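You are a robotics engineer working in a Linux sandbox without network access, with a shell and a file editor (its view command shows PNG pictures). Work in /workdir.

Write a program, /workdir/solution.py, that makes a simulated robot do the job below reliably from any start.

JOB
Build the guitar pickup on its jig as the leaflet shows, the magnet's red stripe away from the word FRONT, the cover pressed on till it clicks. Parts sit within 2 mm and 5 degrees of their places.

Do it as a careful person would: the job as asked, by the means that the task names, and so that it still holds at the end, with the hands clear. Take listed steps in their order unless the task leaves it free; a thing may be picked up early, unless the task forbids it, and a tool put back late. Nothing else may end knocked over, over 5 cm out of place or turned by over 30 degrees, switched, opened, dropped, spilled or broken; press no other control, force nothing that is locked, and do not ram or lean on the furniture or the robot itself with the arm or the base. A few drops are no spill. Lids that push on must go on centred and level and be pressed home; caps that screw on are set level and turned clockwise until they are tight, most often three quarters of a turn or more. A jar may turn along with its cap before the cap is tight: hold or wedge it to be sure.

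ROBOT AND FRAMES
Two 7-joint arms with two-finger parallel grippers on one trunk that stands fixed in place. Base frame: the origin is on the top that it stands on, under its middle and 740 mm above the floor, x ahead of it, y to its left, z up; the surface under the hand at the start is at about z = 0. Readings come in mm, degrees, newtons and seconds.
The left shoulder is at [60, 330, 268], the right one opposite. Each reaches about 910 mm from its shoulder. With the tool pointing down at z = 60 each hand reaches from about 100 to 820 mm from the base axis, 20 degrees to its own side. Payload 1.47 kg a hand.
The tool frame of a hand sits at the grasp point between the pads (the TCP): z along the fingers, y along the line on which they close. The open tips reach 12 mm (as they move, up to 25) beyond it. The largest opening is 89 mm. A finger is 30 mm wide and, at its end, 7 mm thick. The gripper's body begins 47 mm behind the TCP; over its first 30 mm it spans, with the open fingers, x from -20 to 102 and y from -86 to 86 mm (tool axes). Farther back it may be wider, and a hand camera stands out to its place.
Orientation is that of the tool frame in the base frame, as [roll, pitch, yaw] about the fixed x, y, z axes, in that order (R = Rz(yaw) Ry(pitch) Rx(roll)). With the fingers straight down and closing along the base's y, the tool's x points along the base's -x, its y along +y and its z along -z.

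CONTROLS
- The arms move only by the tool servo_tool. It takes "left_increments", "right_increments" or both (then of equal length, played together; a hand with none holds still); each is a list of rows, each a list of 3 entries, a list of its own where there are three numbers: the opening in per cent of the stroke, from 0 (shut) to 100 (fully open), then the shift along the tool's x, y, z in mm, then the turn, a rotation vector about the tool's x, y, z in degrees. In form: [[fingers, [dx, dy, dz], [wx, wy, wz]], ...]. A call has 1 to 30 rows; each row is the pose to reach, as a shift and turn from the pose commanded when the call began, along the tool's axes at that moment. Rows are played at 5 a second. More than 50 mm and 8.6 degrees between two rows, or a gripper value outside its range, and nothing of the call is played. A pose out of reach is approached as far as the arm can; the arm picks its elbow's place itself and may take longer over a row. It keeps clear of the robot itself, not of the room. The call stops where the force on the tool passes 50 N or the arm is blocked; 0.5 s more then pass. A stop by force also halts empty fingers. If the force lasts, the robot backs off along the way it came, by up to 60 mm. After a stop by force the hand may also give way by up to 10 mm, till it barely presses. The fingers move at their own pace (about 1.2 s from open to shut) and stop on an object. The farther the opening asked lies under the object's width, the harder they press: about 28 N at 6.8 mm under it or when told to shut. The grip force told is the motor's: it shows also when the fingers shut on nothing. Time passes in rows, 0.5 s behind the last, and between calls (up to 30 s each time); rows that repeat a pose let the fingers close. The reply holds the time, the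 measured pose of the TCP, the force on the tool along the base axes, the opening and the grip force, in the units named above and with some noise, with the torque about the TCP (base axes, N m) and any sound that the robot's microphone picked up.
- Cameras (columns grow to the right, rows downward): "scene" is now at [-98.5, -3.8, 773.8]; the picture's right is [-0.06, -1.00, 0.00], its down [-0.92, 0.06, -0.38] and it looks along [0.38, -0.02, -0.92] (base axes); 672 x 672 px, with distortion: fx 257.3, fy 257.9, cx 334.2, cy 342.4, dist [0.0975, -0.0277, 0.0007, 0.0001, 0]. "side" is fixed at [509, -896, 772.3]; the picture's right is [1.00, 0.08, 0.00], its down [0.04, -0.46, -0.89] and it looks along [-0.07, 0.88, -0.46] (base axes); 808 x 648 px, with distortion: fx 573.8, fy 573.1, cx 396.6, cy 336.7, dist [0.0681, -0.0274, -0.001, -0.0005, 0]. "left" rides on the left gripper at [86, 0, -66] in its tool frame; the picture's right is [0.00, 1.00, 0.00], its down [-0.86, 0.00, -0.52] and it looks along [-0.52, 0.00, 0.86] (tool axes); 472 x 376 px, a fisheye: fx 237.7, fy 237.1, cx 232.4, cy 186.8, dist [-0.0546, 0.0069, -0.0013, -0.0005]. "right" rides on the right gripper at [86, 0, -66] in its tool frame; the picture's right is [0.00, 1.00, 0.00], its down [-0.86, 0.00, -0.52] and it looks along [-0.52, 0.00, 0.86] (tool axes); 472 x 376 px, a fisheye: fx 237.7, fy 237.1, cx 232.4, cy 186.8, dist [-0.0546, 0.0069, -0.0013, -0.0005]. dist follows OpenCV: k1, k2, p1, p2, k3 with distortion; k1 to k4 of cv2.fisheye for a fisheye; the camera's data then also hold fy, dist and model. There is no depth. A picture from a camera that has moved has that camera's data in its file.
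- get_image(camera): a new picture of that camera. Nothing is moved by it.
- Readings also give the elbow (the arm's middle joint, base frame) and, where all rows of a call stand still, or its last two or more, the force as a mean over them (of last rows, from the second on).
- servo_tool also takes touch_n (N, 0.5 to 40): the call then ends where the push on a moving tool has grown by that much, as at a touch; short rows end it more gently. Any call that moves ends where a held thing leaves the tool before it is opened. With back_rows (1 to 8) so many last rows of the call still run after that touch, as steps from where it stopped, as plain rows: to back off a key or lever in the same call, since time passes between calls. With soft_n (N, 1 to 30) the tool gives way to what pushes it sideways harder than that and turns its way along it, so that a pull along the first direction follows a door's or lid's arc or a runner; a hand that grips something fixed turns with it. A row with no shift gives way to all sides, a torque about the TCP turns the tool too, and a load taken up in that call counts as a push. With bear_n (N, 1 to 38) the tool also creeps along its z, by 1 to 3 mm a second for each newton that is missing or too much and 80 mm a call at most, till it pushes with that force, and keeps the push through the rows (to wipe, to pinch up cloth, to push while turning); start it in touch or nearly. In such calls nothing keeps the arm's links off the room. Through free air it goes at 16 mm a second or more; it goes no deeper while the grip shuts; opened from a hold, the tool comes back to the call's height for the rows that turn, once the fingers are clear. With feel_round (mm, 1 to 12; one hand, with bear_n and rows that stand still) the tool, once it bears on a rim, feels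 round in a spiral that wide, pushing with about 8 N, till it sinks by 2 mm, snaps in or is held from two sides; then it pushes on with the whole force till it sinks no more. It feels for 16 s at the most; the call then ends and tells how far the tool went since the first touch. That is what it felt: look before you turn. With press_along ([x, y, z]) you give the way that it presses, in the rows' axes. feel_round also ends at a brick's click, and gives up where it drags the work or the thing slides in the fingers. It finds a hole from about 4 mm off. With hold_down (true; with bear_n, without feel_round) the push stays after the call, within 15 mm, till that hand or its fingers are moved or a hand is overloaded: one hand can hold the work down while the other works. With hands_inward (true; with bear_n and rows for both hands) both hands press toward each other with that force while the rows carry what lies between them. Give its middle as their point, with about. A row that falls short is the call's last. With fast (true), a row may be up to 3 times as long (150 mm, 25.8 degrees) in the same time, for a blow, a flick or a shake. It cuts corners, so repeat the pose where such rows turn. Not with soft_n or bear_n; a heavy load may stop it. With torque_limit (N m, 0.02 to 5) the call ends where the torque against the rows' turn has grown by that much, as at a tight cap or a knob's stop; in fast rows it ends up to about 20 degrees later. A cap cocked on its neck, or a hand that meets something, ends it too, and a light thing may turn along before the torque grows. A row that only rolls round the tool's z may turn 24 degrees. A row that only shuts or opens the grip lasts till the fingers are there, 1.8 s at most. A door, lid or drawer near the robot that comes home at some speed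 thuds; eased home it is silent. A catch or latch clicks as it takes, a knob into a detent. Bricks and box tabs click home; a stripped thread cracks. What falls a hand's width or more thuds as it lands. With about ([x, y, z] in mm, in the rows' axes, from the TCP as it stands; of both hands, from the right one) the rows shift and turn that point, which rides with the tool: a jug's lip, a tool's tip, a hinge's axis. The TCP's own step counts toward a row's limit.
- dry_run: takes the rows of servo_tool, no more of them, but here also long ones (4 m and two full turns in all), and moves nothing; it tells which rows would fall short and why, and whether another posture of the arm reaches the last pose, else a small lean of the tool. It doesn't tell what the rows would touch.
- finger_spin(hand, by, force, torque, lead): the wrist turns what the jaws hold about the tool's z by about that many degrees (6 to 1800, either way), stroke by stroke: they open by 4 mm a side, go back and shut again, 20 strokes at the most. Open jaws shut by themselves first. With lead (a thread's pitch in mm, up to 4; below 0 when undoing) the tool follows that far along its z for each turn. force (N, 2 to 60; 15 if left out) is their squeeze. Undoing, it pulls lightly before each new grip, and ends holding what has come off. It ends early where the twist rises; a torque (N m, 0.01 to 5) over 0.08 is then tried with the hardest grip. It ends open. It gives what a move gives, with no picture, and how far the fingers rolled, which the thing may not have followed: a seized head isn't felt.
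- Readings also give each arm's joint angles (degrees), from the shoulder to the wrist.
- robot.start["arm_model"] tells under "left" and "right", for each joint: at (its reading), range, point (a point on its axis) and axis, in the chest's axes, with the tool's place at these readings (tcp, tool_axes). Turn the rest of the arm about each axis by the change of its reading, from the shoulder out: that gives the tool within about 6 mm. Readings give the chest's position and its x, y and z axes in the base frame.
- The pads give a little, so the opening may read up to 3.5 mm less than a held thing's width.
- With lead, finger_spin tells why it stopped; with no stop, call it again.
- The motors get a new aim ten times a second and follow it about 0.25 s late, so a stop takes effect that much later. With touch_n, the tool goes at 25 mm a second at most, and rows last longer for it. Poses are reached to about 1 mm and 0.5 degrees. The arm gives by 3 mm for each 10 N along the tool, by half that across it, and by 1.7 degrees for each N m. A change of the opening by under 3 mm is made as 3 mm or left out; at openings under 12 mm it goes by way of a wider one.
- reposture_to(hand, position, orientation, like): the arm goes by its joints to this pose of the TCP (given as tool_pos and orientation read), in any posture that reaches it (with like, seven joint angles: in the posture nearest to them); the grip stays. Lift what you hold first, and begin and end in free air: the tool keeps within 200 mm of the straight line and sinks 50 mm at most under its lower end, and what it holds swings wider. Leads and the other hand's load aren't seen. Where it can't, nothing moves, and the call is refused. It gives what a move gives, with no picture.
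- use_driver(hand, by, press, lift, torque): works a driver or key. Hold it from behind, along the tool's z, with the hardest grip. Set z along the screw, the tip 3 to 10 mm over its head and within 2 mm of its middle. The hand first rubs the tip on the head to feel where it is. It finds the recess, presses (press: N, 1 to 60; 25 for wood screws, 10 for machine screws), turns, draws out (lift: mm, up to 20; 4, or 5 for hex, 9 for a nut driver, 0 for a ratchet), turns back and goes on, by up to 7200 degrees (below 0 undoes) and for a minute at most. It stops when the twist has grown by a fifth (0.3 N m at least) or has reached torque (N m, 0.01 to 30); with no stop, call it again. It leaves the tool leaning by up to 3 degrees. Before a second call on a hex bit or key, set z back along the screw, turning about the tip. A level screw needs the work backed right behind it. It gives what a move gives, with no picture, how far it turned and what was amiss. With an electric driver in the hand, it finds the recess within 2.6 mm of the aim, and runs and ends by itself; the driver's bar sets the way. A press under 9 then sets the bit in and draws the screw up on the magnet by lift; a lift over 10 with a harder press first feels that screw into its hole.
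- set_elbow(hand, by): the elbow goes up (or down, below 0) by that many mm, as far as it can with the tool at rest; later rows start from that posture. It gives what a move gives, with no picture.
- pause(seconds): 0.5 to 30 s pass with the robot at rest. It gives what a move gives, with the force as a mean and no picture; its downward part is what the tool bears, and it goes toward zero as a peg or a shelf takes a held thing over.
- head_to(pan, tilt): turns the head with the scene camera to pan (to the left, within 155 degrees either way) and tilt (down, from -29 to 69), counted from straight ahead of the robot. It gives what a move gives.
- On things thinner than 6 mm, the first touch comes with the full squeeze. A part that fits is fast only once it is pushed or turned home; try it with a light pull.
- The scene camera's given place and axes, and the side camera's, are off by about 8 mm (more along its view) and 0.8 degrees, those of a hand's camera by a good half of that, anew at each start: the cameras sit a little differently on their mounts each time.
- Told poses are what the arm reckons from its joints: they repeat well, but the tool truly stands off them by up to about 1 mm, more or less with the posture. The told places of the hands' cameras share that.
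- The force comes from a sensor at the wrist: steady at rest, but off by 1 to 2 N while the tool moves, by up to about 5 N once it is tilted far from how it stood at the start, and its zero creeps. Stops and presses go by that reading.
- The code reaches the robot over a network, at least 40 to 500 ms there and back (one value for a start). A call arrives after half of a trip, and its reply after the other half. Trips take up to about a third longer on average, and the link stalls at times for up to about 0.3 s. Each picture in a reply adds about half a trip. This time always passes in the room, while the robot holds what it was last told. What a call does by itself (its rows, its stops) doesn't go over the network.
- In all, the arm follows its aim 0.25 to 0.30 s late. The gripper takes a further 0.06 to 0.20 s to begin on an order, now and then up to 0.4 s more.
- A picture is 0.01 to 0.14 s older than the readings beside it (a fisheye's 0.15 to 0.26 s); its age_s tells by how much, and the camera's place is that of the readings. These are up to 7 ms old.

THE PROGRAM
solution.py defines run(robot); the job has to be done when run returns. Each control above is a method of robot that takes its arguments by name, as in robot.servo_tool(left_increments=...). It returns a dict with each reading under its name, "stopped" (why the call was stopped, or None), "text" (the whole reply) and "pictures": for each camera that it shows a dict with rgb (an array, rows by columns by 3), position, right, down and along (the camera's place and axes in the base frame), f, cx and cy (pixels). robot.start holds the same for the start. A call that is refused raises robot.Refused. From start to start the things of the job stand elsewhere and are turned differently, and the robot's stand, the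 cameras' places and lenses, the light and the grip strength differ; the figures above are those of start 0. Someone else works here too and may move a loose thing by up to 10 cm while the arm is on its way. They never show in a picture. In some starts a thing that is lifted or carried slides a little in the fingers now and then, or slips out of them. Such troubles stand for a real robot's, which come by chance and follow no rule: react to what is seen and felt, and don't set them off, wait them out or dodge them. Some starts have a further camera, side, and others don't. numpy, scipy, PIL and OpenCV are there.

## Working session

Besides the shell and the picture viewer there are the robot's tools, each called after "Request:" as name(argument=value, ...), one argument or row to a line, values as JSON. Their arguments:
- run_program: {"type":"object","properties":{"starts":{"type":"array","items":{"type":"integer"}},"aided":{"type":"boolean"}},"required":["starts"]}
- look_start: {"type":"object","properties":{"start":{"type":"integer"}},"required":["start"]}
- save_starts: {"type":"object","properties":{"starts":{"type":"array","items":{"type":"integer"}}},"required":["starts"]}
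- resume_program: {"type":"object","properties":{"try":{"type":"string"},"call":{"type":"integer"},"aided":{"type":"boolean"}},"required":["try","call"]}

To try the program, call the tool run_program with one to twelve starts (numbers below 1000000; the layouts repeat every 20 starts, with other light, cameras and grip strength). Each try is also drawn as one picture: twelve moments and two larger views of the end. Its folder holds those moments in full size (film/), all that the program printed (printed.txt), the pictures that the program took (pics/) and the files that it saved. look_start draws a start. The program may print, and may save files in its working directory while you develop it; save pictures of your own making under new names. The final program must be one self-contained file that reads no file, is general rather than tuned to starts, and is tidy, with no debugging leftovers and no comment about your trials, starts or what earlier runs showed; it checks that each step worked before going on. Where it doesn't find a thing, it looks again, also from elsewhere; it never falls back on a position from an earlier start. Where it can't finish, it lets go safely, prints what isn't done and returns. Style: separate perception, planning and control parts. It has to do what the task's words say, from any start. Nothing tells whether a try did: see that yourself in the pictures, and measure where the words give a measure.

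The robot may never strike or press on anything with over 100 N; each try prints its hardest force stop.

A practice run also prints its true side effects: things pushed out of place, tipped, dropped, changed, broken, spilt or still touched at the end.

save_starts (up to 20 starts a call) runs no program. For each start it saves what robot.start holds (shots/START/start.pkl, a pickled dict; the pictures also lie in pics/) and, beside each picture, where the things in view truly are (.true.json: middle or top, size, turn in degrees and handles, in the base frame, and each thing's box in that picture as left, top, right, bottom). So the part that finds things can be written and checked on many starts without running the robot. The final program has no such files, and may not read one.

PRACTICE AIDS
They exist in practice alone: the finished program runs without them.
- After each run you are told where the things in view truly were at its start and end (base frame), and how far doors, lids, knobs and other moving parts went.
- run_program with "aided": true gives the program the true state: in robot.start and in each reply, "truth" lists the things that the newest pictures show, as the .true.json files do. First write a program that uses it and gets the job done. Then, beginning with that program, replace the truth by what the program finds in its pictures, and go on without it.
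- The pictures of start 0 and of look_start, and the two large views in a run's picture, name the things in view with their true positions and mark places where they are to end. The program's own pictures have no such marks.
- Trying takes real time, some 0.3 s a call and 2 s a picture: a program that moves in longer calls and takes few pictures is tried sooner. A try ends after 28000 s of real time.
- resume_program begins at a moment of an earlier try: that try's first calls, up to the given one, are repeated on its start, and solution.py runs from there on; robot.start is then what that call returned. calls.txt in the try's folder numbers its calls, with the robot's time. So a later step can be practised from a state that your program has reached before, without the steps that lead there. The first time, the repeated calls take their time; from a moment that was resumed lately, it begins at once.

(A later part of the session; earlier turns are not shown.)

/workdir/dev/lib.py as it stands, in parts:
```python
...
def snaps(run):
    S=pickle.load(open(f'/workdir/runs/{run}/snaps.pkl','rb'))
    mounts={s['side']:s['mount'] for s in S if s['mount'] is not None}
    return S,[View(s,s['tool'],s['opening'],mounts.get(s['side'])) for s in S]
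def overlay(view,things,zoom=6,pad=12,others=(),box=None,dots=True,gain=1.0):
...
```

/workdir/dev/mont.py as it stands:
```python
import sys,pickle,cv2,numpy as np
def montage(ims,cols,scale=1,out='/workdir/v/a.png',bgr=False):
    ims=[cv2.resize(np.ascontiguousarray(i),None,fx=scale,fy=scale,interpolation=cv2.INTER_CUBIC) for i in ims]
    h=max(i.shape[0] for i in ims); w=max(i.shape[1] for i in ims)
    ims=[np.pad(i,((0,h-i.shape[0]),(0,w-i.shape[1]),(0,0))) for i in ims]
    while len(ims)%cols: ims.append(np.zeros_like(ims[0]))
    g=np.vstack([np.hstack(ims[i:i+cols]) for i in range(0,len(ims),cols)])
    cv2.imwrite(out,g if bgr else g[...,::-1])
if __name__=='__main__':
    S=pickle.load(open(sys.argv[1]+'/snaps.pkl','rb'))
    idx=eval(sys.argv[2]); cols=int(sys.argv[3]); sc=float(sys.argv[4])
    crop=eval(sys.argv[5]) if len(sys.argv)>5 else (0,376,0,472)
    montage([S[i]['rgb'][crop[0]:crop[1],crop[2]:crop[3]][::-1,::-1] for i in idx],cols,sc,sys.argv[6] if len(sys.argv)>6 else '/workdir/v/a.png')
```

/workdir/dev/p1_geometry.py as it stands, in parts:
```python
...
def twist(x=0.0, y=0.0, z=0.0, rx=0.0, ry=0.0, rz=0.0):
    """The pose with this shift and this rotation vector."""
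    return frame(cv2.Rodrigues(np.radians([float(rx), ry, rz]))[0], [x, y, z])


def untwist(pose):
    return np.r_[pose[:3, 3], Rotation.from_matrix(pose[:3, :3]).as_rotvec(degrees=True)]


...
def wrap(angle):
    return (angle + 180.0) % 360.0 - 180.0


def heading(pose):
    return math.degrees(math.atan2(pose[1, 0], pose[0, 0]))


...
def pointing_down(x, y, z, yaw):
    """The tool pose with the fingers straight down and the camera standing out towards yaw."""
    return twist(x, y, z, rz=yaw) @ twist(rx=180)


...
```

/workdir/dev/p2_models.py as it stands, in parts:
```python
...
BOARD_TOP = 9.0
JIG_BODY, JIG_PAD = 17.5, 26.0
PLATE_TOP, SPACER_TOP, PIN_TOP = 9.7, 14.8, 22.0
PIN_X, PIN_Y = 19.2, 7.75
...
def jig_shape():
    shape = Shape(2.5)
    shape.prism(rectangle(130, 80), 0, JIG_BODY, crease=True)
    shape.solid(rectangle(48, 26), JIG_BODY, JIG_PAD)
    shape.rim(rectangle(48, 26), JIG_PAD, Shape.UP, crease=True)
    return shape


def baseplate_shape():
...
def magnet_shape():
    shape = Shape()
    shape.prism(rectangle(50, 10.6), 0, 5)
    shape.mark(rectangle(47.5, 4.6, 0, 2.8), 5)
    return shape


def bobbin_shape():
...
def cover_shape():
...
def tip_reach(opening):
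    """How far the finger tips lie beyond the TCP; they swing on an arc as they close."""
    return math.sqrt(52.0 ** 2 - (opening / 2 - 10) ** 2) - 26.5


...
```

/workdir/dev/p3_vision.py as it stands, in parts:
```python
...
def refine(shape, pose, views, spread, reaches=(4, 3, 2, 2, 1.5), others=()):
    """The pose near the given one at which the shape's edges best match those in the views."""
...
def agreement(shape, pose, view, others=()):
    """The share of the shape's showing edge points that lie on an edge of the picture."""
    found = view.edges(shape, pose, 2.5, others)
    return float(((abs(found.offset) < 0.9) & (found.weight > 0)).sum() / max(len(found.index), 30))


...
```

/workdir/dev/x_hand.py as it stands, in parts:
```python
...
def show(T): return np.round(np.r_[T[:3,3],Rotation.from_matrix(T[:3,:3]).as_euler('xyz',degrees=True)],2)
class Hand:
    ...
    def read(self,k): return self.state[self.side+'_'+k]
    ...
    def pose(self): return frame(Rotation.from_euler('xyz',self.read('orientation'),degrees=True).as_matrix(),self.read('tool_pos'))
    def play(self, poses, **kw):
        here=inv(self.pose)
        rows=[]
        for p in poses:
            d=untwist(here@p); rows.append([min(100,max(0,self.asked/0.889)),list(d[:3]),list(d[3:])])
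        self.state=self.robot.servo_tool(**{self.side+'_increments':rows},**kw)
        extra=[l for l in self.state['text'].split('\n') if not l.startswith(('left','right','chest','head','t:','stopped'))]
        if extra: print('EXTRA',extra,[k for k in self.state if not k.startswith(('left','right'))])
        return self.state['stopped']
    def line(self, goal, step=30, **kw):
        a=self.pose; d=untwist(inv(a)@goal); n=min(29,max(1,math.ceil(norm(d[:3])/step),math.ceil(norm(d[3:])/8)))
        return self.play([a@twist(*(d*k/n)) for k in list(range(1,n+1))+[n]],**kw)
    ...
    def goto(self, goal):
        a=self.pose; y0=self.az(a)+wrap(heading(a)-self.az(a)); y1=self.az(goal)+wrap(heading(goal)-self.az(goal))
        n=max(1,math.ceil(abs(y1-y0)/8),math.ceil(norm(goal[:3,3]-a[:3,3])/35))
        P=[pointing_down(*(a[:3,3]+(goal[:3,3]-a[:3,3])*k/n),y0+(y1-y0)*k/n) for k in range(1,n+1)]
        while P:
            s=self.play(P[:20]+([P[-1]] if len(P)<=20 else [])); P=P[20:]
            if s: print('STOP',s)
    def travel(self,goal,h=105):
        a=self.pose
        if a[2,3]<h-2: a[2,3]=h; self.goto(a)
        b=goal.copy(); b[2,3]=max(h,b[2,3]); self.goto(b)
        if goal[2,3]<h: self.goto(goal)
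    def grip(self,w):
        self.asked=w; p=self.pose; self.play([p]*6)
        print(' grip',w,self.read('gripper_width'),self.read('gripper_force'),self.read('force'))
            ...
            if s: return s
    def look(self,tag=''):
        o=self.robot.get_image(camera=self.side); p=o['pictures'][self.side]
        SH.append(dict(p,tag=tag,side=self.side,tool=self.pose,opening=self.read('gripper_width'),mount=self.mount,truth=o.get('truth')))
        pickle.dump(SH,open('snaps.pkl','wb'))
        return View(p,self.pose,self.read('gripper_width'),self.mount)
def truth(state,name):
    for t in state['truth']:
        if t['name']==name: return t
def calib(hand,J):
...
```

View /workdir/v/a.png

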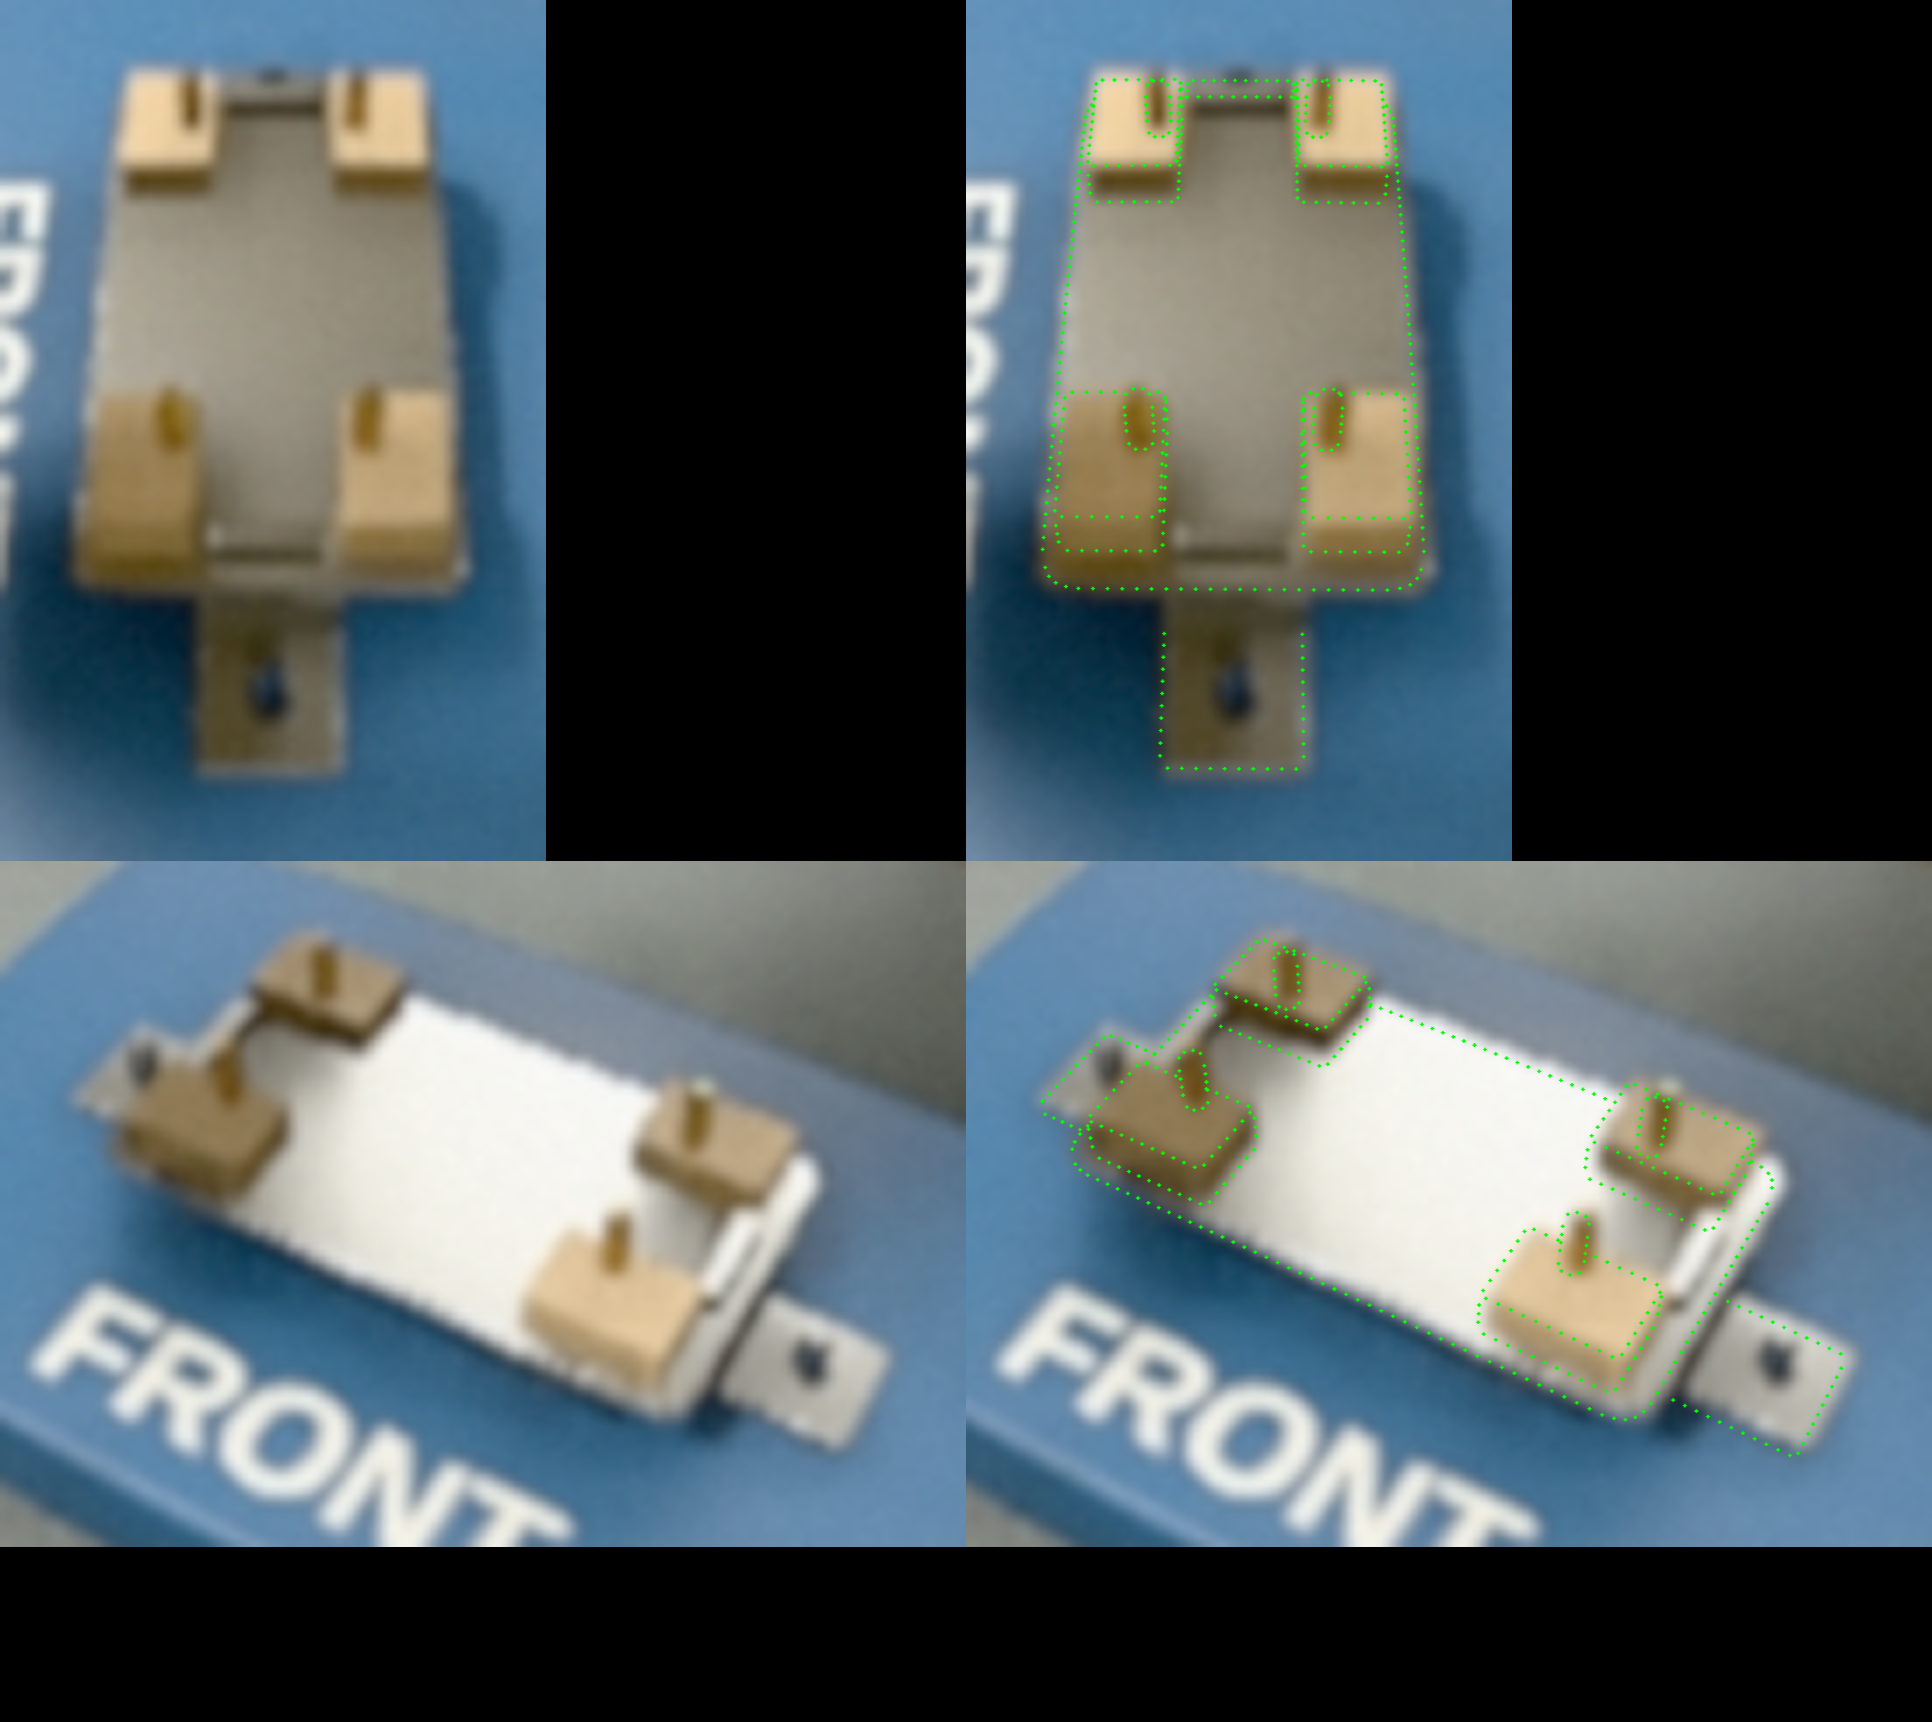

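```bash
cd /workdir; sed -i 's/JIG_BODY, JIG_PAD = 17.5, 26.0/JIG_BODY, JIG_PAD = 18.0, 26.0/; s/shape.prism(rectangle(130, 80), 0, JIG_BODY, crease=True)/shape.prism(rectangle(130, 80), 0, JIG_BODY - 0.5, crease=True)/' dev/p2_models.py
python3 - <<'E'
s=open('/workdir/dev/x_hand.py').read()
s=s.replace("('left','right','chest','head','t:','stopped')","('left','right','chest','head','t:','stop')")
s=s.replace("    def look(self,tag=''):","""    def lower(self, goal, limit=3, step=1.5, log=False):
        rest=np.array(self.read('force'))
        for _ in range(40):
            a=self.pose; d=untwist(inv(a)@goal); left=d[2]
            if left<0.7: return False
            d*=0.6; d[2]=left/max(1,round(left/step-0.2))
            s=self.play([a@twist(*d)]); f=np.array(self.read('force'))-rest
            if log: print('   lower',untwist(inv(goal)@self.pose),f,self.read('gripper_width'),(s or '')[:70])
            if f[2]>limit or s: return True
    def look(self,tag=''):""")
open('/workdir/dev/x_hand.py','w').write(s)
E
cat > dev/e7.py <<'E'
def ring(hand,shape,P,tag,others=(),h=55,spread=(3,3,0.01,.01,.01,3),n=6,far=False):
    V=[]; hand.asked=89
    az=hand.az(P); turns=np.linspace(-140,140,n)
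    if wrap(heading(hand.pose)-hand.az(hand.pose))>0: turns=turns[::-1]
    for k,t in enumerate(turns):
        hand.travel(pointing_down(P[0,3],P[1,3],P[2,3]+h,az+t)@twist(-30 if far and k%2 else 10),P[2,3]+h if k else 105); V.append(hand.look(tag))
    F=refine(shape,P,V,[3,3,2,2,2,3],(6,5,4,3,2,2,1.5),others)
    P=refine(shape,P,V,spread,(6,5,4,3,2,2,1.5),others)
    print(tag,show(P),[round(agreement(shape,P,v,others),2) for v in V],'free',show(F))
    return P
def touch(hand,x,y,z,yaw,tag,op=0):
    hand.asked=op; hand.travel(pointing_down(x,y,z+tip_reach(op)+8,yaw)); hand.grip(op)
    hand.line(pointing_down(x,y,z+tip_reach(op)-4,yaw),step=1,touch_n=3)
    print('touch',tag,hand.pose[2,3]-tip_reach(op),hand.read('force'))
    hand.line(twist(z=15)@hand.pose)
def pick(hand,name,shape,G,width,P,gap=8):
    goal=P@G; hand.asked=width+gap
    hand.travel(twist(z=25)@goal); hand.line(twist(z=5)@goal); print(' touched',hand.lower(goal))
    hand.look(name+' open')
    hand.grip(width-8)
    held=inv(hand.pose)@P; print('held0',show(inv(held))); hand.look(name+' gripped')
    hand.line(twist(z=15)@hand.pose,step=5); print(' lifted',hand.read('gripper_width'),hand.read('force'))
    return held
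def over(hand,name,shape,held,seat,lift):
    hand.travel(twist(z=lift+8)@seat@inv(held))
    v=hand.look(name+' held')
    H=refine(shape,hand.pose@held,[v],[2,2,.02,1,1,3]); held=inv(hand.pose)@H
    print('held1',show(inv(held)),agreement(shape,H,v),'free',show(inv(inv(hand.pose)@refine(shape,H,[v],[5,5,5,5,5,5]))))
    return held
def release(hand,width):
    hand.grip(width+7); hand.line(twist(z=30)@hand.pose,step=6)
def run(robot):
    st=robot.start
    L,R=Hand(robot,'left'),Hand(robot,'right')
    def part(n):
        t=truth(st,n); return twist(*t['centre'][:2],t['foot_top_z'][0]+L.jig[2,3]-9,rz=t['yaw'])
    park={L:pointing_down(330,440,280,-90),R:pointing_down(330,-440,280,90)}
    R.goto(park[R]); calib(L,twist(*truth(st,'pickup jig')['centre'][:2],9,rz=-90))
    L.jig=twist(*L.jig[:3,3],rz=heading(L.jig))
    plate,mag,bob,cov=baseplate_shape(),magnet_shape(),bobbin_shape(),cover_shape()
    ring(L,jig_shape(),L.jig,'jig',h=65,far=True,n=8)
    touch(L,295,35,27,180,'jig body'); touch(L,295,-10,35,180,'pad'); touch(L,230,60,9,180,'board'); touch(L,157,180,0,180,'table'); touch(L,430,-30,0,180,'table')
    C=ring(L,bob,part('cream coil bobbin'),'cream',far=True,n=8)
    touch(L,*C[:2,3],20,heading(C),'cream top')
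    K=ring(L,cov,part('pickup cover'),'cover',far=True,n=8)
    touch(L,*K[:2,3],28,heading(K),'cover top',28)
    P=part('pickup baseplate'); P=ring(L,plate,P,'plate',n=4)
    held=pick(L,'plate',plate,pointing_down(0,0,4+tip_reach(31),0),32,P,4)
    seat=L.jig@twist(z=JIG_BODY)
    held=over(L,'plate',plate,held,seat,9); goal=seat@inv(held)
    L.line(twist(z=12)@goal); L.lower(twist(z=-3)@goal,4,log=True); print('seat err',untwist(inv(seat)@L.pose@held)); L.look('plate seated')
    release(L,32)
    B=ring(L,plate,seat,'plate on jig',far=True,n=8); print('plate in jig',show(inv(L.jig)@B))
    touch(L,*B[:2,3],49,180,'pins',36)
    P=ring(L,mag,part('bar magnet'),'magnet',far=True,n=8)
    held=pick(L,'magnet',mag,pointing_down(0,0,2+tip_reach(10),0),11,P)
    seat=B@twist(z=PLATE_TOP)
    held=over(L,'magnet',mag,held,seat,6); goal=seat@inv(held)
    L.line(twist(z=9)@goal); L.lower(twist(z=-3)@goal,3,log=True); print('seat err',untwist(inv(seat)@L.pose@held)); L.look('magnet seated')
    release(L,11)
    M=ring(L,mag,seat,'magnet on jig',[(plate,B)],n=4); print('magnet in plate',show(inv(B)@M))
    touch(L,*B[:2,3],42,-90,'magnet top')
    P=part('black coil bobbin'); P=ring(L,bob,P,'black',n=4,h=60)
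    held=pick(L,'black',bob,pointing_down(0,-3,1+tip_reach(57),90),58,P,5)
    seat=B@twist(0,-PIN_Y,SPACER_TOP,rz=180)
    held=over(L,'black',bob,held,seat,9)
    pickle.dump((held,B,L.jig,L.mount,C,K),open('state.pkl','wb'))
    for dx,dy in [(0,v) for v in (0,-2,-1.5,-1,-.5,.5,1,1.5,2)]+[(v,0) for v in (-2,-1.5,-1,-.5,.5,1,1.5,2)]:
        goal=seat@twist(dx,dy)@inv(held)
        L.line(twist(z=13)@goal); L.lower(twist(z=8.5)@goal); e0=untwist(inv(seat)@L.pose@held)
        t=L.lower(twist(z=-2)@goal,3)
        print('try',dx,dy,e0[:3],untwist(inv(seat)@L.pose@held),L.read('force'))
        L.line(twist(z=4)@twist(z=max(0,9-(inv(seat)@L.pose@held)[2,3]))@L.pose,step=3)
    over(L,'black',bob,held,seat,9)
E
cat dev/p1_geometry.py dev/p2_models.py dev/p3_vision.py dev/x_hand.py dev/e7.py > solution.py
```

```text
(no output)
```

Request:
run_program(
  starts=[19],
  aided=true,
)

```text
start 19: the program ran to its end; ended at 752 s after 474 calls; force stops 0; side effects: none; picture: runs/009_start19/film.png
truly, at the start (base frame, mm): pickup baseplate middle [157.0, 96.0, 11.0], turned -85.0 degrees; bar magnet middle [340.0, 130.0, 20.0], turned 90.0 degrees; black coil bobbin middle [446.0, 56.0, 6.0], turned 145.0 degrees; cream coil bobbin middle [201.0, -10.0, 15.0], turned -123.0 degrees; pickup cover middle [293.0, -150.0, 19.0], turned -90.0 degrees; pickup jig middle [295.0, -10.0, 22.0], turned -90.0 degrees; guitar pickup leaflet middle [600.0, 64.0, 133.0], turned -90.0 degrees; pickup work board middle [295.0, -10.0, 9.0], turned -90.0 degrees; blue pedal lead middle [314.0, 453.0, 4.0]; blue patch plug middle [205.0, 432.0, 7.0], turned -90.0 degrees; drum pad set volume knob middle [811.0, -270.0, 84.0], turned to 0.0 degrees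 (shut 0.0, open 270.0); yellow pedal lead middle [314.0, -473.0, 4.0]; blue patch plug middle [205.0, 474.0, 7.0], turned -90.0 degrees
truly, at the end (base frame, mm): pickup baseplate middle [295.0, -10.0, 38.0], turned -90.0 degrees; bar magnet middle [294.0, -10.0, 39.0], turned -90.0 degrees; black coil bobbin middle [442.0, -10.0, 6.0], turned 147.0 degrees; cream coil bobbin middle [201.0, -10.0, 15.0], turned -123.0 degrees; pickup cover middle [293.0, -150.0, 19.0], turned -90.0 degrees; pickup jig middle [295.0, -10.0, 22.0], turned -90.0 degrees; pickup work board middle [295.0, -10.0, 9.0], turned -90.0 degrees; yellow pedal lead middle [314.0, -473.0, 4.0]; yellow patch plug middle [205.0, -452.0, 7.0], turned -90.0 degrees; green pedal lead middle [314.0, -557.0, 4.0]; yellow patch plug middle [205.0, -494.0, 7.0], turned -90.0 degrees; guitar pickup leaflet middle [600.0, 64.0, 133.0], turned -90.0 degrees; green patch plug middle [205.0, -536.0, 7.0], turned -90.0 degrees; green patch plug middle [205.0, -578.0, 7.0], turned -90.0 degrees
truly, parts that move: drum pad set volume knob turns from 0 (shut) to 270 (open) degrees: 0 at the start, 0 to 0 on the way, 0 at the end
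10.9 
   lower [-0.83  0.12 -5.7  -0.02  0.12 -0.11] [-0.1  0.1  0.3] 10.9 
   lower [-0.04  0.01 -5.6   0.08  0.02 -0.11] [0.  1.7 2.4] 10.9 
   lower [-0.04  0.01 -5.5  -0.02  0.02 -0.11] [-1.3  2.3  5.1] 10.9 
seat err [-0.03 -0.    2.5  -0.02 -0.02  0.11]
 grip 18 17.9 0.1 [0.2, -0.2, 1.0]
magnet on jig [294.7  -10.35  36.5   -0.     0.   -89.88] [0.91, 0.81, 0.79, 0.85] free [294.67 -10.33  36.66   0.04  -0.11 -89.81]
magnet in plate [-0.22 -0.56  9.7   0.   -0.    0.43]
 grip 0 0.0 22.1 [0.0, 0.1, 0.5]
touch magnet top 41.270596711307704 [0.2, -0.2, 1.0]
black [445.52  56.33  -0.2   -0.    -0.   144.99] [0.0, 0.0, 0.05, 0.0] free [445.65  56.4   -0.04  -0.    -0.07 144.94]
 touched False
 grip 50 49.9 0.1 [0.0, 0.3, 0.7]
held0 [  -0.07   -3.18   23.5  -179.8    -0.1    89.91]
 lifted 49.9 [0.2, 0.1, 0.9]
held1 [  -0.99   -2.23   23.53 -179.86    0.54   89.39] 0.3853658536585366 free [  -1.01   -0.47   24.9  -178.97    2.58   88.55]
try 0 0 [ 0.4  -0.33  8.37] [-0.37  0.19 -0.91  0.14 -0.25  0.03] [0.7, 0.6, 5.3]
try 0 -2 [-0.35 -1.77  8.48] [-0.1  -2.15 -1.22  0.04 -0.14  0.03] [0.2, 0.2, 5.6]
try 0 -1.5 [ 0.9  -1.6   8.89] [-0.46 -2.07 -0.81  0.24 -0.25 -0.07] [1.6, 0.3, 5.8]
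try 0 -1 [-0.1  -1.83  8.47] [-0.12 -1.37 -0.93 -0.26 -0.14  0.33] [-0.9, 0.6, 5.3]
try 0 -0.5 [ 0.24 -0.46  9.09] [-0.14 -0.81 -0.81  0.14 -0.05 -0.18] [1.6, 0.3, 4.3]
try 0 0.5 [-0.79  0.53  8.99] [-0.31  0.45 -0.92  0.04 -0.14 -0.07] [0.8, 0.8, 6.8]
try 0 1 [-0.4   0.98  8.07] [-0.68  0.15 -1.14 -0.46 -0.04  0.52] [0.8, 0.3, 5.3]
try 0 1.5 [0.24 1.79 9.09] [-0.68  0.89 -0.62  0.14  0.25 -0.08] [0.5, 0.3, 4.1]
try 0 2 [-0.42  1.93  8.68] [-0.55  1.92 -0.93 -0.26  0.16 -0.08] [-0.4, 1.4, 4.1]
try -2 0 [-2.11 -0.24  7.37] [-1.84  0.12 -0.9   0.23 -0.55 -0.07] [-0.4, 1.1, 3.9]
try -1.5 0 [-1.64  0.12  9.17] [-1.26 -0.14 -0.83 -0.16 -0.04  0.02] [-1.2, 0.8, 5.3]
try -1 0 [-1.04  0.56  8.17] [-1.15 -0.24 -0.73 -0.16 -0.04  0.02] [-1.6, 1.0, 6.2]
try -0.5 0 [-0.2  -0.23  8.37] [-0.66 -0.14 -0.93 -0.16 -0.04  0.02] [-0.8, 1.0, 4.5]
try 0.5 0 [0.3  0.03 8.17] [ 0.37 -0.57 -0.8   0.24 -0.35  0.03] [-0.5, 1.6, 6.8]
try 1 0 [0.84 0.37 8.57] [ 0.52  0.17 -0.53 -0.16  0.26  0.02] [-0.7, 1.2, 4.9]
try 1.5 0 [ 0.99 -0.42  8.8 ] [ 1.59 -0.42 -0.92 -0.16 -0.14  0.03] [1.5, 0.1, 4.9]
try 2 0 [ 2.33 -0.54  9.18] [ 1.32 -0.04 -0.92  0.04  0.26  0.02] [-0.6, 0.7, 7.1]
held1 [  -1.15   -1.7    23.54 -179.76    0.95   89.53] 0.3316831683168317 free [  -0.98   -0.86   24.02 -178.88    3.76   87.88]
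```

```bash
cd /workdir; cut -c1-220 runs/009_start19/printed.txt
```

```text
pad z 34.8 [-0.3, -0.1, 0.6] stopped in row 9 (left hand): the force on the tool changed by as much as was asked; the commanded pose now lies on the row's line, as far along as the tool got
left jig [295.49 -10.48   8.8    0.24   0.07 -89.86] mount [-1.13 -3.2  -6.87 -0.83 -0.22 -0.14] [0.74, 0.95, 0.84, 0.81, 0.87, 0.93]
jig [295.38  -9.99   8.8   -0.     0.   -89.73] [0.86, 0.69, 0.92, 0.55, 0.87, 0.65, 0.94, 0.52] free [295.32  -9.95   8.6   -0.13   0.08 -89.76]
 grip 0 0.0 22.5 [-0.1, -0.2, 0.2]
touch jig body 26.970596711307707 [-0.2, 0.4, 1.2]
 grip 0 0.0 22.6 [0.1, -0.2, 0.0]
touch pad 34.97059671130771 [-0.3, -0.4, 0.8]
 grip 0 0.0 22.5 [0.0, 0.2, 0.6]
touch board 8.970596711307707 [0.0, 0.0, 0.9]
 grip 0 0.0 23.1 [0.0, -0.1, 0.7]
touch table 75.7705967113077 [0.1, 0.0, 0.5]
 grip 0 0.0 22.9 [-0.3, -0.3, 0.3]
touch table -0.1294032886922949 [-0.6, 0.1, 0.7]
cream [ 201.08   -9.97    8.81   -0.     -0.   -122.77] [0.4, 0.75, 0.71, 0.67, 0.62, 0.57, 0.69, 0.53] free [ 200.7    -9.64    9.59   -3.75   -0.01 -122.63]
 grip 0 0.0 22.3 [-0.1, -0.2, 0.6]
touch cream top 19.770596711307704 [-0.1, 0.3, 1.5]
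cover [ 293.27 -150.03    8.81   -0.      0.    -90.02] [0.82, 0.86, 0.78, 0.8, 0.61, 0.72, 0.87, 0.78] free [ 293.25 -150.04    9.21   -0.17   -0.21  -89.87]
 grip 28 28.5 0.1 [0.2, -0.2, 0.5]
touch cover top 27.954074412737114 [0.1, 0.0, 1.4]
plate [157.28  96.12  -0.2    0.     0.   -85.13] [0.85, 0.79, 0.84, 0.71] free [157.29  96.23  -0.23   0.06   0.41 -85.09]
 touched False
 grip 24 31.6 27.2 [0.2, 0.2, 0.9]
held0 [ -0.11  -0.37  28.9  180.    -0.    -0.27]
 lifted 31.6 [0.0, -0.3, -0.1]
held1 [  -0.34   -0.45   28.9  -179.94   -0.59   -0.59] 0.7641277641277642 free [ -1.83  -0.29  26.93 179.77   0.6   -0.25]
   lower [ -0.19  -0.27 -14.21  -0.16  -0.09   0.05] [ 0.1 -0.3  0.3] 31.6 
   lower [ -0.02  -0.07 -11.7    0.34  -0.09   0.05] [-0.2  0.  -0.5] 31.6 
   lower [ -0.03  -0.47 -10.9   -0.26   0.41  -0.05] [ 0.3 -0.1  0. ] 31.6 
   lower [ 0.16  0.43 -8.7  -0.16 -0.09  0.05] [ 0.2 -0.3  0.6] 31.6 
   lower [-0.25  0.34 -8.01  0.44 -0.09 -0.05] [1.3 0.1 0.4] 31.6 
   lower [-0.48  0.04 -5.61 -0.16  0.31 -0.15] [1.  0.2 0. ] 31.6 
   lower [ 0.01  0.04 -4.8  -0.06 -0.29  0.25] [0.5 2.4 1.7] 31.6 
   lower [-0.2   0.04 -3.41 -0.06  0.01  0.15] [0.6 2.8 1.5] 31.6 
   lower [-0.1   0.04 -3.11 -0.06 -0.29  0.15] [-0.3  3.9  5.6] 31.6 
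seat err [-0.28 -0.07  0.1  -0.06  0.29 -0.15]
 grip 39 38.2 0.1 [0.3, 0.1, 0.9]
plate on jig [295.26 -10.57  26.79  -0.     0.   -90.31] [0.8, 0.58, 0.76, 0.65, 0.79, 0.56, 0.79, 0.54] free [295.18 -10.51  26.58  -0.32   0.18 -90.28]
plate in jig [ 0.1  -0.23 17.99 -0.    0.   -0.45]
 grip 36 36.3 0.1 [0.7, -0.1, 0.6]
touch pins 48.319069685339485 [0.5, -0.1, 1.1]
magnet [340.51 129.97  16.8   -0.    -0.    90.37] [0.99, 0.88, 0.74, 0.61, 0.78, 0.67, 0.95, 0.89] free [340.64 129.99  16.44  -1.73  -0.06  90.28]
 touched False
 grip 3 11.3 19.3 [0.3, -0.3, 0.9]
held0 [  0.03  -0.09  27.6  179.8   -0.1    0.13]
 lifted 11.3 [0.3, -0.6, 0.6]
held1 [  1.07  -0.36  27.6  179.82  -0.08  -0.3 ] 0.8586956521739131 free [   1.7    -0.46   28.52 -179.91   -0.62   -0.27]
   lower [  0.07  -0.08 -11.2   -0.02   0.12  -0.01] [0.1 0.3 0. ] 10.9 
   lower [-0.64 -0.68 -9.01  0.08 -0.38 -0.12] [-0.2  0.4  0.1] 10.9 
   lower [ 0.27  0.41 -8.    0.08  0.22  0.49] [0. 0. 0.] 10.9 
   lower [-0.83  0.12 -5.7  -0.02  0.12 -0.11] [-0.1  0.1  0.3] 10.9 
   lower [-0.04  0.01 -5.6   0.08  0.02 -0.11] [0.  1.7 2.4] 10.9 
   lower [-0.04  0.01 -5.5  -0.02  0.02 -0.11] [-1.3  2.3  5.1] 10.9 
seat err [-0.03 -0.    2.5  -0.02 -0.02  0.11]
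 grip 18 17.9 0.1 [0.2, -0.2, 1.0]
magnet on jig [294.7  -10.35  36.5   -0.     0.   -89.88] [0.91, 0.81, 0.79, 0.85] free [294.67 -10.33  36.66   0.04  -0.11 -89.81]
magnet in plate [-0.22 -0.56  9.7   0.   -0.    0.43]
 grip 0 0.0 22.1 [0.0, 0.1, 0.5]
touch magnet top 41.270596711307704 [0.2, -0.2, 1.0]
black [445.52  56.33  -0.2   -0.    -0.   144.99] [0.0, 0.0, 0.05, 0.0] free [445.65  56.4   -0.04  -0.    -0.07 144.94]
 touched False
 grip 50 49.9 0.1 [0.0, 0.3, 0.7]
held0 [  -0.07   -3.18   23.5  -179.8    -0.1    89.91]
 lifted 49.9 [0.2, 0.1, 0.9]
held1 [  -0.99   -2.23   23.53 -179.86    0.54   89.39] 0.3853658536585366 free [  -1.01   -0.47   24.9  -178.97    2.58   88.55]
try 0 0 [ 0.4  -0.33  8.37] [-0.37  0.19 -0.91  0.14 -0.25  0.03] [0.7, 0.6, 5.3]
try 0 -2 [-0.35 -1.77  8.48] [-0.1  -2.15 -1.22  0.04 -0.14  0.03] [0.2, 0.2, 5.6]
try 0 -1.5 [ 0.9  -1.6   8.89] [-0.46 -2.07 -0.81  0.24 -0.25 -0.07] [1.6, 0.3, 5.8]
try 0 -1 [-0.1  -1.83  8.47] [-0.12 -1.37 -0.93 -0.26 -0.14  0.33] [-0.9, 0.6, 5.3]
try 0 -0.5 [ 0.24 -0.46  9.09] [-0.14 -0.81 -0.81  0.14 -0.05 -0.18] [1.6, 0.3, 4.3]
try 0 0.5 [-0.79  0.53  8.99] [-0.31  0.45 -0.92  0.04 -0.14 -0.07] [0.8, 0.8, 6.8]
try 0 1 [-0.4   0.98  8.07] [-0.68  0.15 -1.14 -0.46 -0.04  0.52] [0.8, 0.3, 5.3]
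try 0 1.5 [0.24 1.79 9.09] [-0.68  0.89 -0.62  0.14  0.25 -0.08] [0.5, 0.3, 4.1]
try 0 2 [-0.42  1.93  8.68] [-0.55  1.92 -0.93 -0.26  0.16 -0.08] [-0.4, 1.4, 4.1]
try -2 0 [-2.11 -0.24  7.37] [-1.84  0.12 -0.9   0.23 -0.55 -0.07] [-0.4, 1.1, 3.9]
try -1.5 0 [-1.64  0.12  9.17] [-1.26 -0.14 -0.83 -0.16 -0.04  0.02] [-1.2, 0.8, 5.3]
try -1 0 [-1.04  0.56  8.17] [-1.15 -0.24 -0.73 -0.16 -0.04  0.02] [-1.6, 1.0, 6.2]
try -0.5 0 [-0.2  -0.23  8.37] [-0.66 -0.14 -0.93 -0.16 -0.04  0.02] [-0.8, 1.0, 4.5]
try 0.5 0 [0.3  0.03 8.17] [ 0.37 -0.57 -0.8   0.24 -0.35  0.03] [-0.5, 1.6, 6.8]
try 1 0 [0.84 0.37 8.57] [ 0.52  0.17 -0.53 -0.16  0.26  0.02] [-0.7, 1.2, 4.9]
try 1.5 0 [ 0.99 -0.42  8.8 ] [ 1.59 -0.42 -0.92 -0.16 -0.14  0.03] [1.5, 0.1, 4.9]
try 2 0 [ 2.33 -0.54  9.18] [ 1.32 -0.04 -0.92  0.04  0.26  0.02] [-0.6, 0.7, 7.1]
held1 [  -1.15   -1.7    23.54 -179.76    0.95   89.53] 0.3316831683168317 free [  -0.98   -0.86   24.02 -178.88    3.76   87.88]
```

```bash
cd /workdir; python3 -c "
import pickle
S=pickle.load(open('runs/009_start19/snaps.pkl','rb'))
for i,s in enumerate(S):
    b=[t['centre'] for t in (s['truth'] or []) if t['name'].startswith('black')]
    print(i,s['tag'],s['tool'][:3,3].round(0),b)
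"; sed -n 70,100p runs/009_start19/calls.txt | cut -c1-220; python3 dev/mont.py runs/009_start19 "list(range(len(S)-8,len(S)))" 4 1 "(0,376,0,472)" v/a.png
```

```text
0 cal [281.  -9.  85.] [[446.0, 56.0, 6.0]]
1 cal [249.  43. 149.] [[446.0, 56.0, 6.0]]
2 cal [295. -30.  85.] [[446.0, 56.0, 6.0]]
3 cal [295.  30. 170.] [[446.0, 56.0, 6.0]]
4 cal [330.  26. 130.] [[446.0, 56.0, 6.0]]
5 cal [311. -11.  86.] [[446.0, 56.0, 6.0]]
6 jig [296.  -0.  74.] [[446.0, 56.0, 6.0]]
7 jig [274. -31.  74.] [[446.0, 56.0, 6.0]]
8 jig [306. -10.  74.] [[446.0, 56.0, 6.0]]
9 jig [271.   6.  74.] [[446.0, 56.0, 6.0]]
10 jig [298. -21.  73.] [[446.0, 56.0, 6.0]]
11 jig [308.  16.  74.] [[446.0, 56.0, 6.0]]
12 jig [286. -14.  74.] [[446.0, 56.0, 6.0]]
13 jig [325. -19.  73.] [[446.0, 56.0, 6.0]]
14 cream [192.  -5.  64.] [[446.0, 56.0, 6.0]]
15 cream [230.  -4.  64.] [[446.0, 56.0, 6.0]]
16 cream [195. -18.  64.] [[446.0, 56.0, 6.0]]
17 cream [200.  20.  64.] [[446.0, 56.0, 6.0]]
18 cream [208. -17.  64.] [[446.0, 56.0, 6.0]]
19 cream [171.  -6.  64.] [[446.0, 56.0, 6.0]]
20 cream [209.  -4.  64.] [[446.0, 56.0, 6.0]]
21 cream [192. -38.  63.] [[446.0, 56.0, 6.0]]
22 cover [ 284. -146.   64.] [[446.0, 56.0, 6.0]]
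23 cover [ 322. -142.   64.] [[446.0, 56.0, 6.0]]
24 cover [ 287. -158.   64.] [[446.0, 56.0, 6.0]]
25 cover [ 291. -121.   64.] [[446.0, 56.0, 6.0]]
26 cover [ 300. -157.   64.] [[446.0, 56.0, 6.0]]
27 cover [ 263. -147.   63.] [[446.0, 56.0, 6.0]]
28 cover [ 301. -145.   64.] [[446.0, 56.0, 6.0]]
29 cover [ 286. -179.   64.] [[446.0, 56.0, 6.0]]
30 plate [148. 100.  55.] [[446.0, 56.0, 6.0]]
31 plate [153.  87.  54.] [[446.0, 56.0, 6.0]]
32 plate [166.  93.  54.] [[446.0, 56.0, 6.0]]
33 plate [160. 106.  55.] [[446.0, 56.0, 6.0]]
34 plate open [157.  96.  28.] [[446.0, 56.0, 6.0]]
35 plate gripped [157.  96.  29.] [[446.0, 56.0, 6.0]]
36 plate held [295. -10.  73.] [[446.0, 56.0, 6.0]]
37 plate seated [295. -10.  56.] [[446.0, 56.0, 6.0]]
38 plate on jig [286.  -7.  82.] [[446.0, 56.0, 6.0]]
39 plate on jig [323.   2.  83.] [[446.0, 56.0, 6.0]]
40 plate on jig [291. -20.  82.] [[446.0, 56.0, 6.0]]
41 plate on jig [288.  19.  82.] [[446.0, 56.0, 6.0]]
42 plate on jig [304. -17.  82.] [[446.0, 56.0, 6.0]]
43 plate on jig [265. -12.  82.] [[446.0, 56.0, 6.0]]
44 plate on jig [303.  -3.  81.] [[446.0, 56.0, 6.0]]
45 plate on jig [292. -42.  82.] [[446.0, 56.0, 6.0]]
46 magnet [330. 129.  72.] [[446.0, 56.0, 6.0]]
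47 magnet [362. 151.  72.] [[446.0, 56.0, 6.0]]
48 magnet [338. 120.  72.] [[446.0, 56.0, 6.0]]
49 magnet [324. 155.  71.] [[446.0, 56.0, 6.0]]
50 magnet [349. 127.  71.] [[446.0, 56.0, 6.0]]
51 magnet [313. 118.  73.] [[446.0, 56.0, 6.0]]
52 magnet [344. 139.  71.] [[446.0, 56.0, 6.0]]
53 magnet [347. 100.  72.] [[446.0, 56.0, 6.0]]
54 magnet open [341. 130.  44.] [[446.0, 56.0, 6.0]]
55 magnet gripped [341. 130.  44.] [[446.0, 56.0, 6.0]]
56 magnet held [294. -10.  77.] [[446.0, 56.0, 6.0]]
57 magnet seated [295. -12.  67.] [[446.0, 56.0, 6.0]]
58 magnet on jig [285.  -8.  92.] [[446.0, 56.0, 6.0]]
59 magnet on jig [294. -20.  91.] [[446.0, 56.0, 6.0]]
60 magnet on jig [305. -12.  91.] [[446.0, 56.0, 6.0]]
61 magnet on jig [296.  -1.  92.] [[446.0, 56.0, 6.0]]
62 black [436.  55.  60.] [[442.0, -10.0, 6.0]]
63 black [447.  46.  60.] [[442.0, -10.0, 6.0]]
64 black [457.  58.  60.] [[442.0, -10.0, 6.0]]
65 black [443.  66.  60.] [[442.0, -10.0, 6.0]]
66 black open [447.  59.  23.] [[442.0, -10.0, 6.0]]
67 black gripped [447.  59.  23.] [[442.0, -10.0, 6.0]]
68 black held [290. -11.  82.] [[442.0, -10.0, 6.0]]
69 black held [290. -12.  82.] [[442.0, -10.0, 6.0]]
70 124.7 s get_image
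71 127.1 s servo_tool
72 127.5 s get_image
73 130.0 s servo_tool
74 130.5 s get_image
75 133.1 s servo_tool
76 133.5 s get_image
77 136.0 s servo_tool
78 136.4 s get_image
79 139.0 s servo_tool
80 139.5 s get_image
81 142.2 s servo_tool
82 142.6 s get_image
83 144.8 s servo_tool
84 149.8 s servo_tool
85 152.1 s servo_tool
86 153.8 s servo_tool
87 155.9 s servo_tool
88 159.0 s servo_tool
89 160.5 s servo_tool
90 162.2 s servo_tool
91 165.7 s servo_tool
92 167.3 s servo_tool
93 167.8 s get_image
94 170.2 s servo_tool
95 170.7 s get_image
96 173.1 s servo_tool
97 173.5 s get_image
98 176.1 s servo_tool
99 176.6 s get_image
100 179.2 s servo_tool
```

View /workdir/v/a.png

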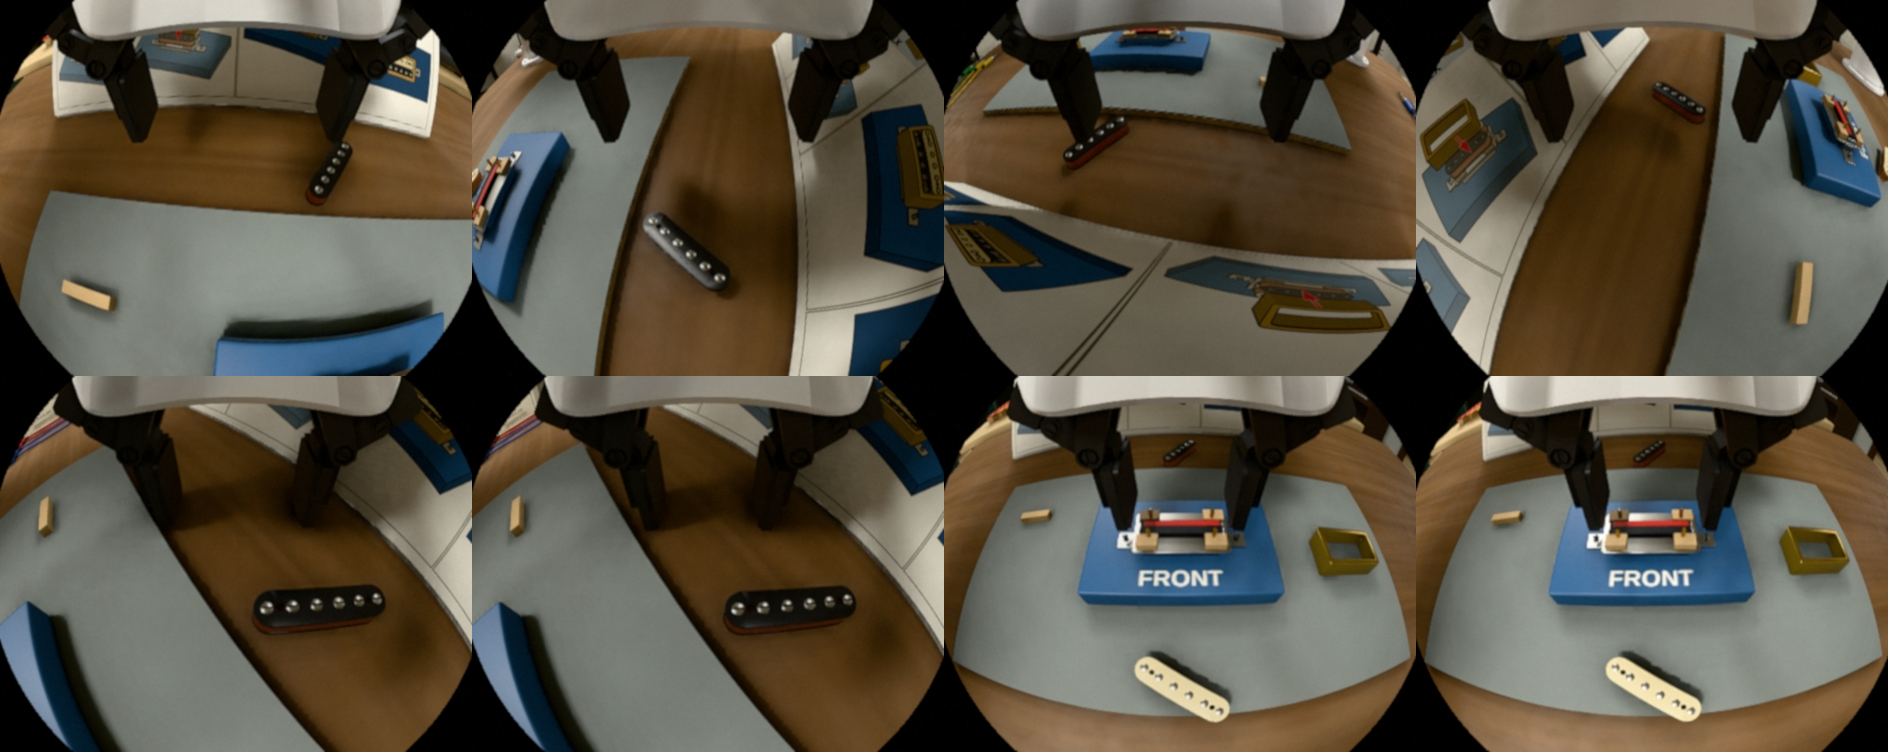

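```bash
cd /workdir; cat > dev/t2.py <<'E'
from lib import *
S,V=snaps('009_start19')
plate,bob,mag=baseplate_shape(),bobbin_shape(),magnet_shape()
C=twist(201.08,-9.97,8.95,rz=-122.77)
K=twist(441.9,-10.3,0,rz=147)
K=refine(bob,K,[V[i] for i in range(62,68)],[3,3,.01,.01,.01,3]);print(show(K))
ims=[]
for i in (14,16,18,19): ims+= [overlay(V[i],[(bob,C)],5,dots=False,gain=1.3),overlay(V[i],[(bob,C)],5,gain=1.3)]
for i in (63,66): ims+= [overlay(V[i],[(bob,K)],4,dots=False,gain=1.8),overlay(V[i],[(bob,K)],4,gain=1.8)]
montage(ims,4,0.8)
E
python3 dev/t2.py
```

```text
[442.3  -10.23   0.01   0.     0.   147.07]
```

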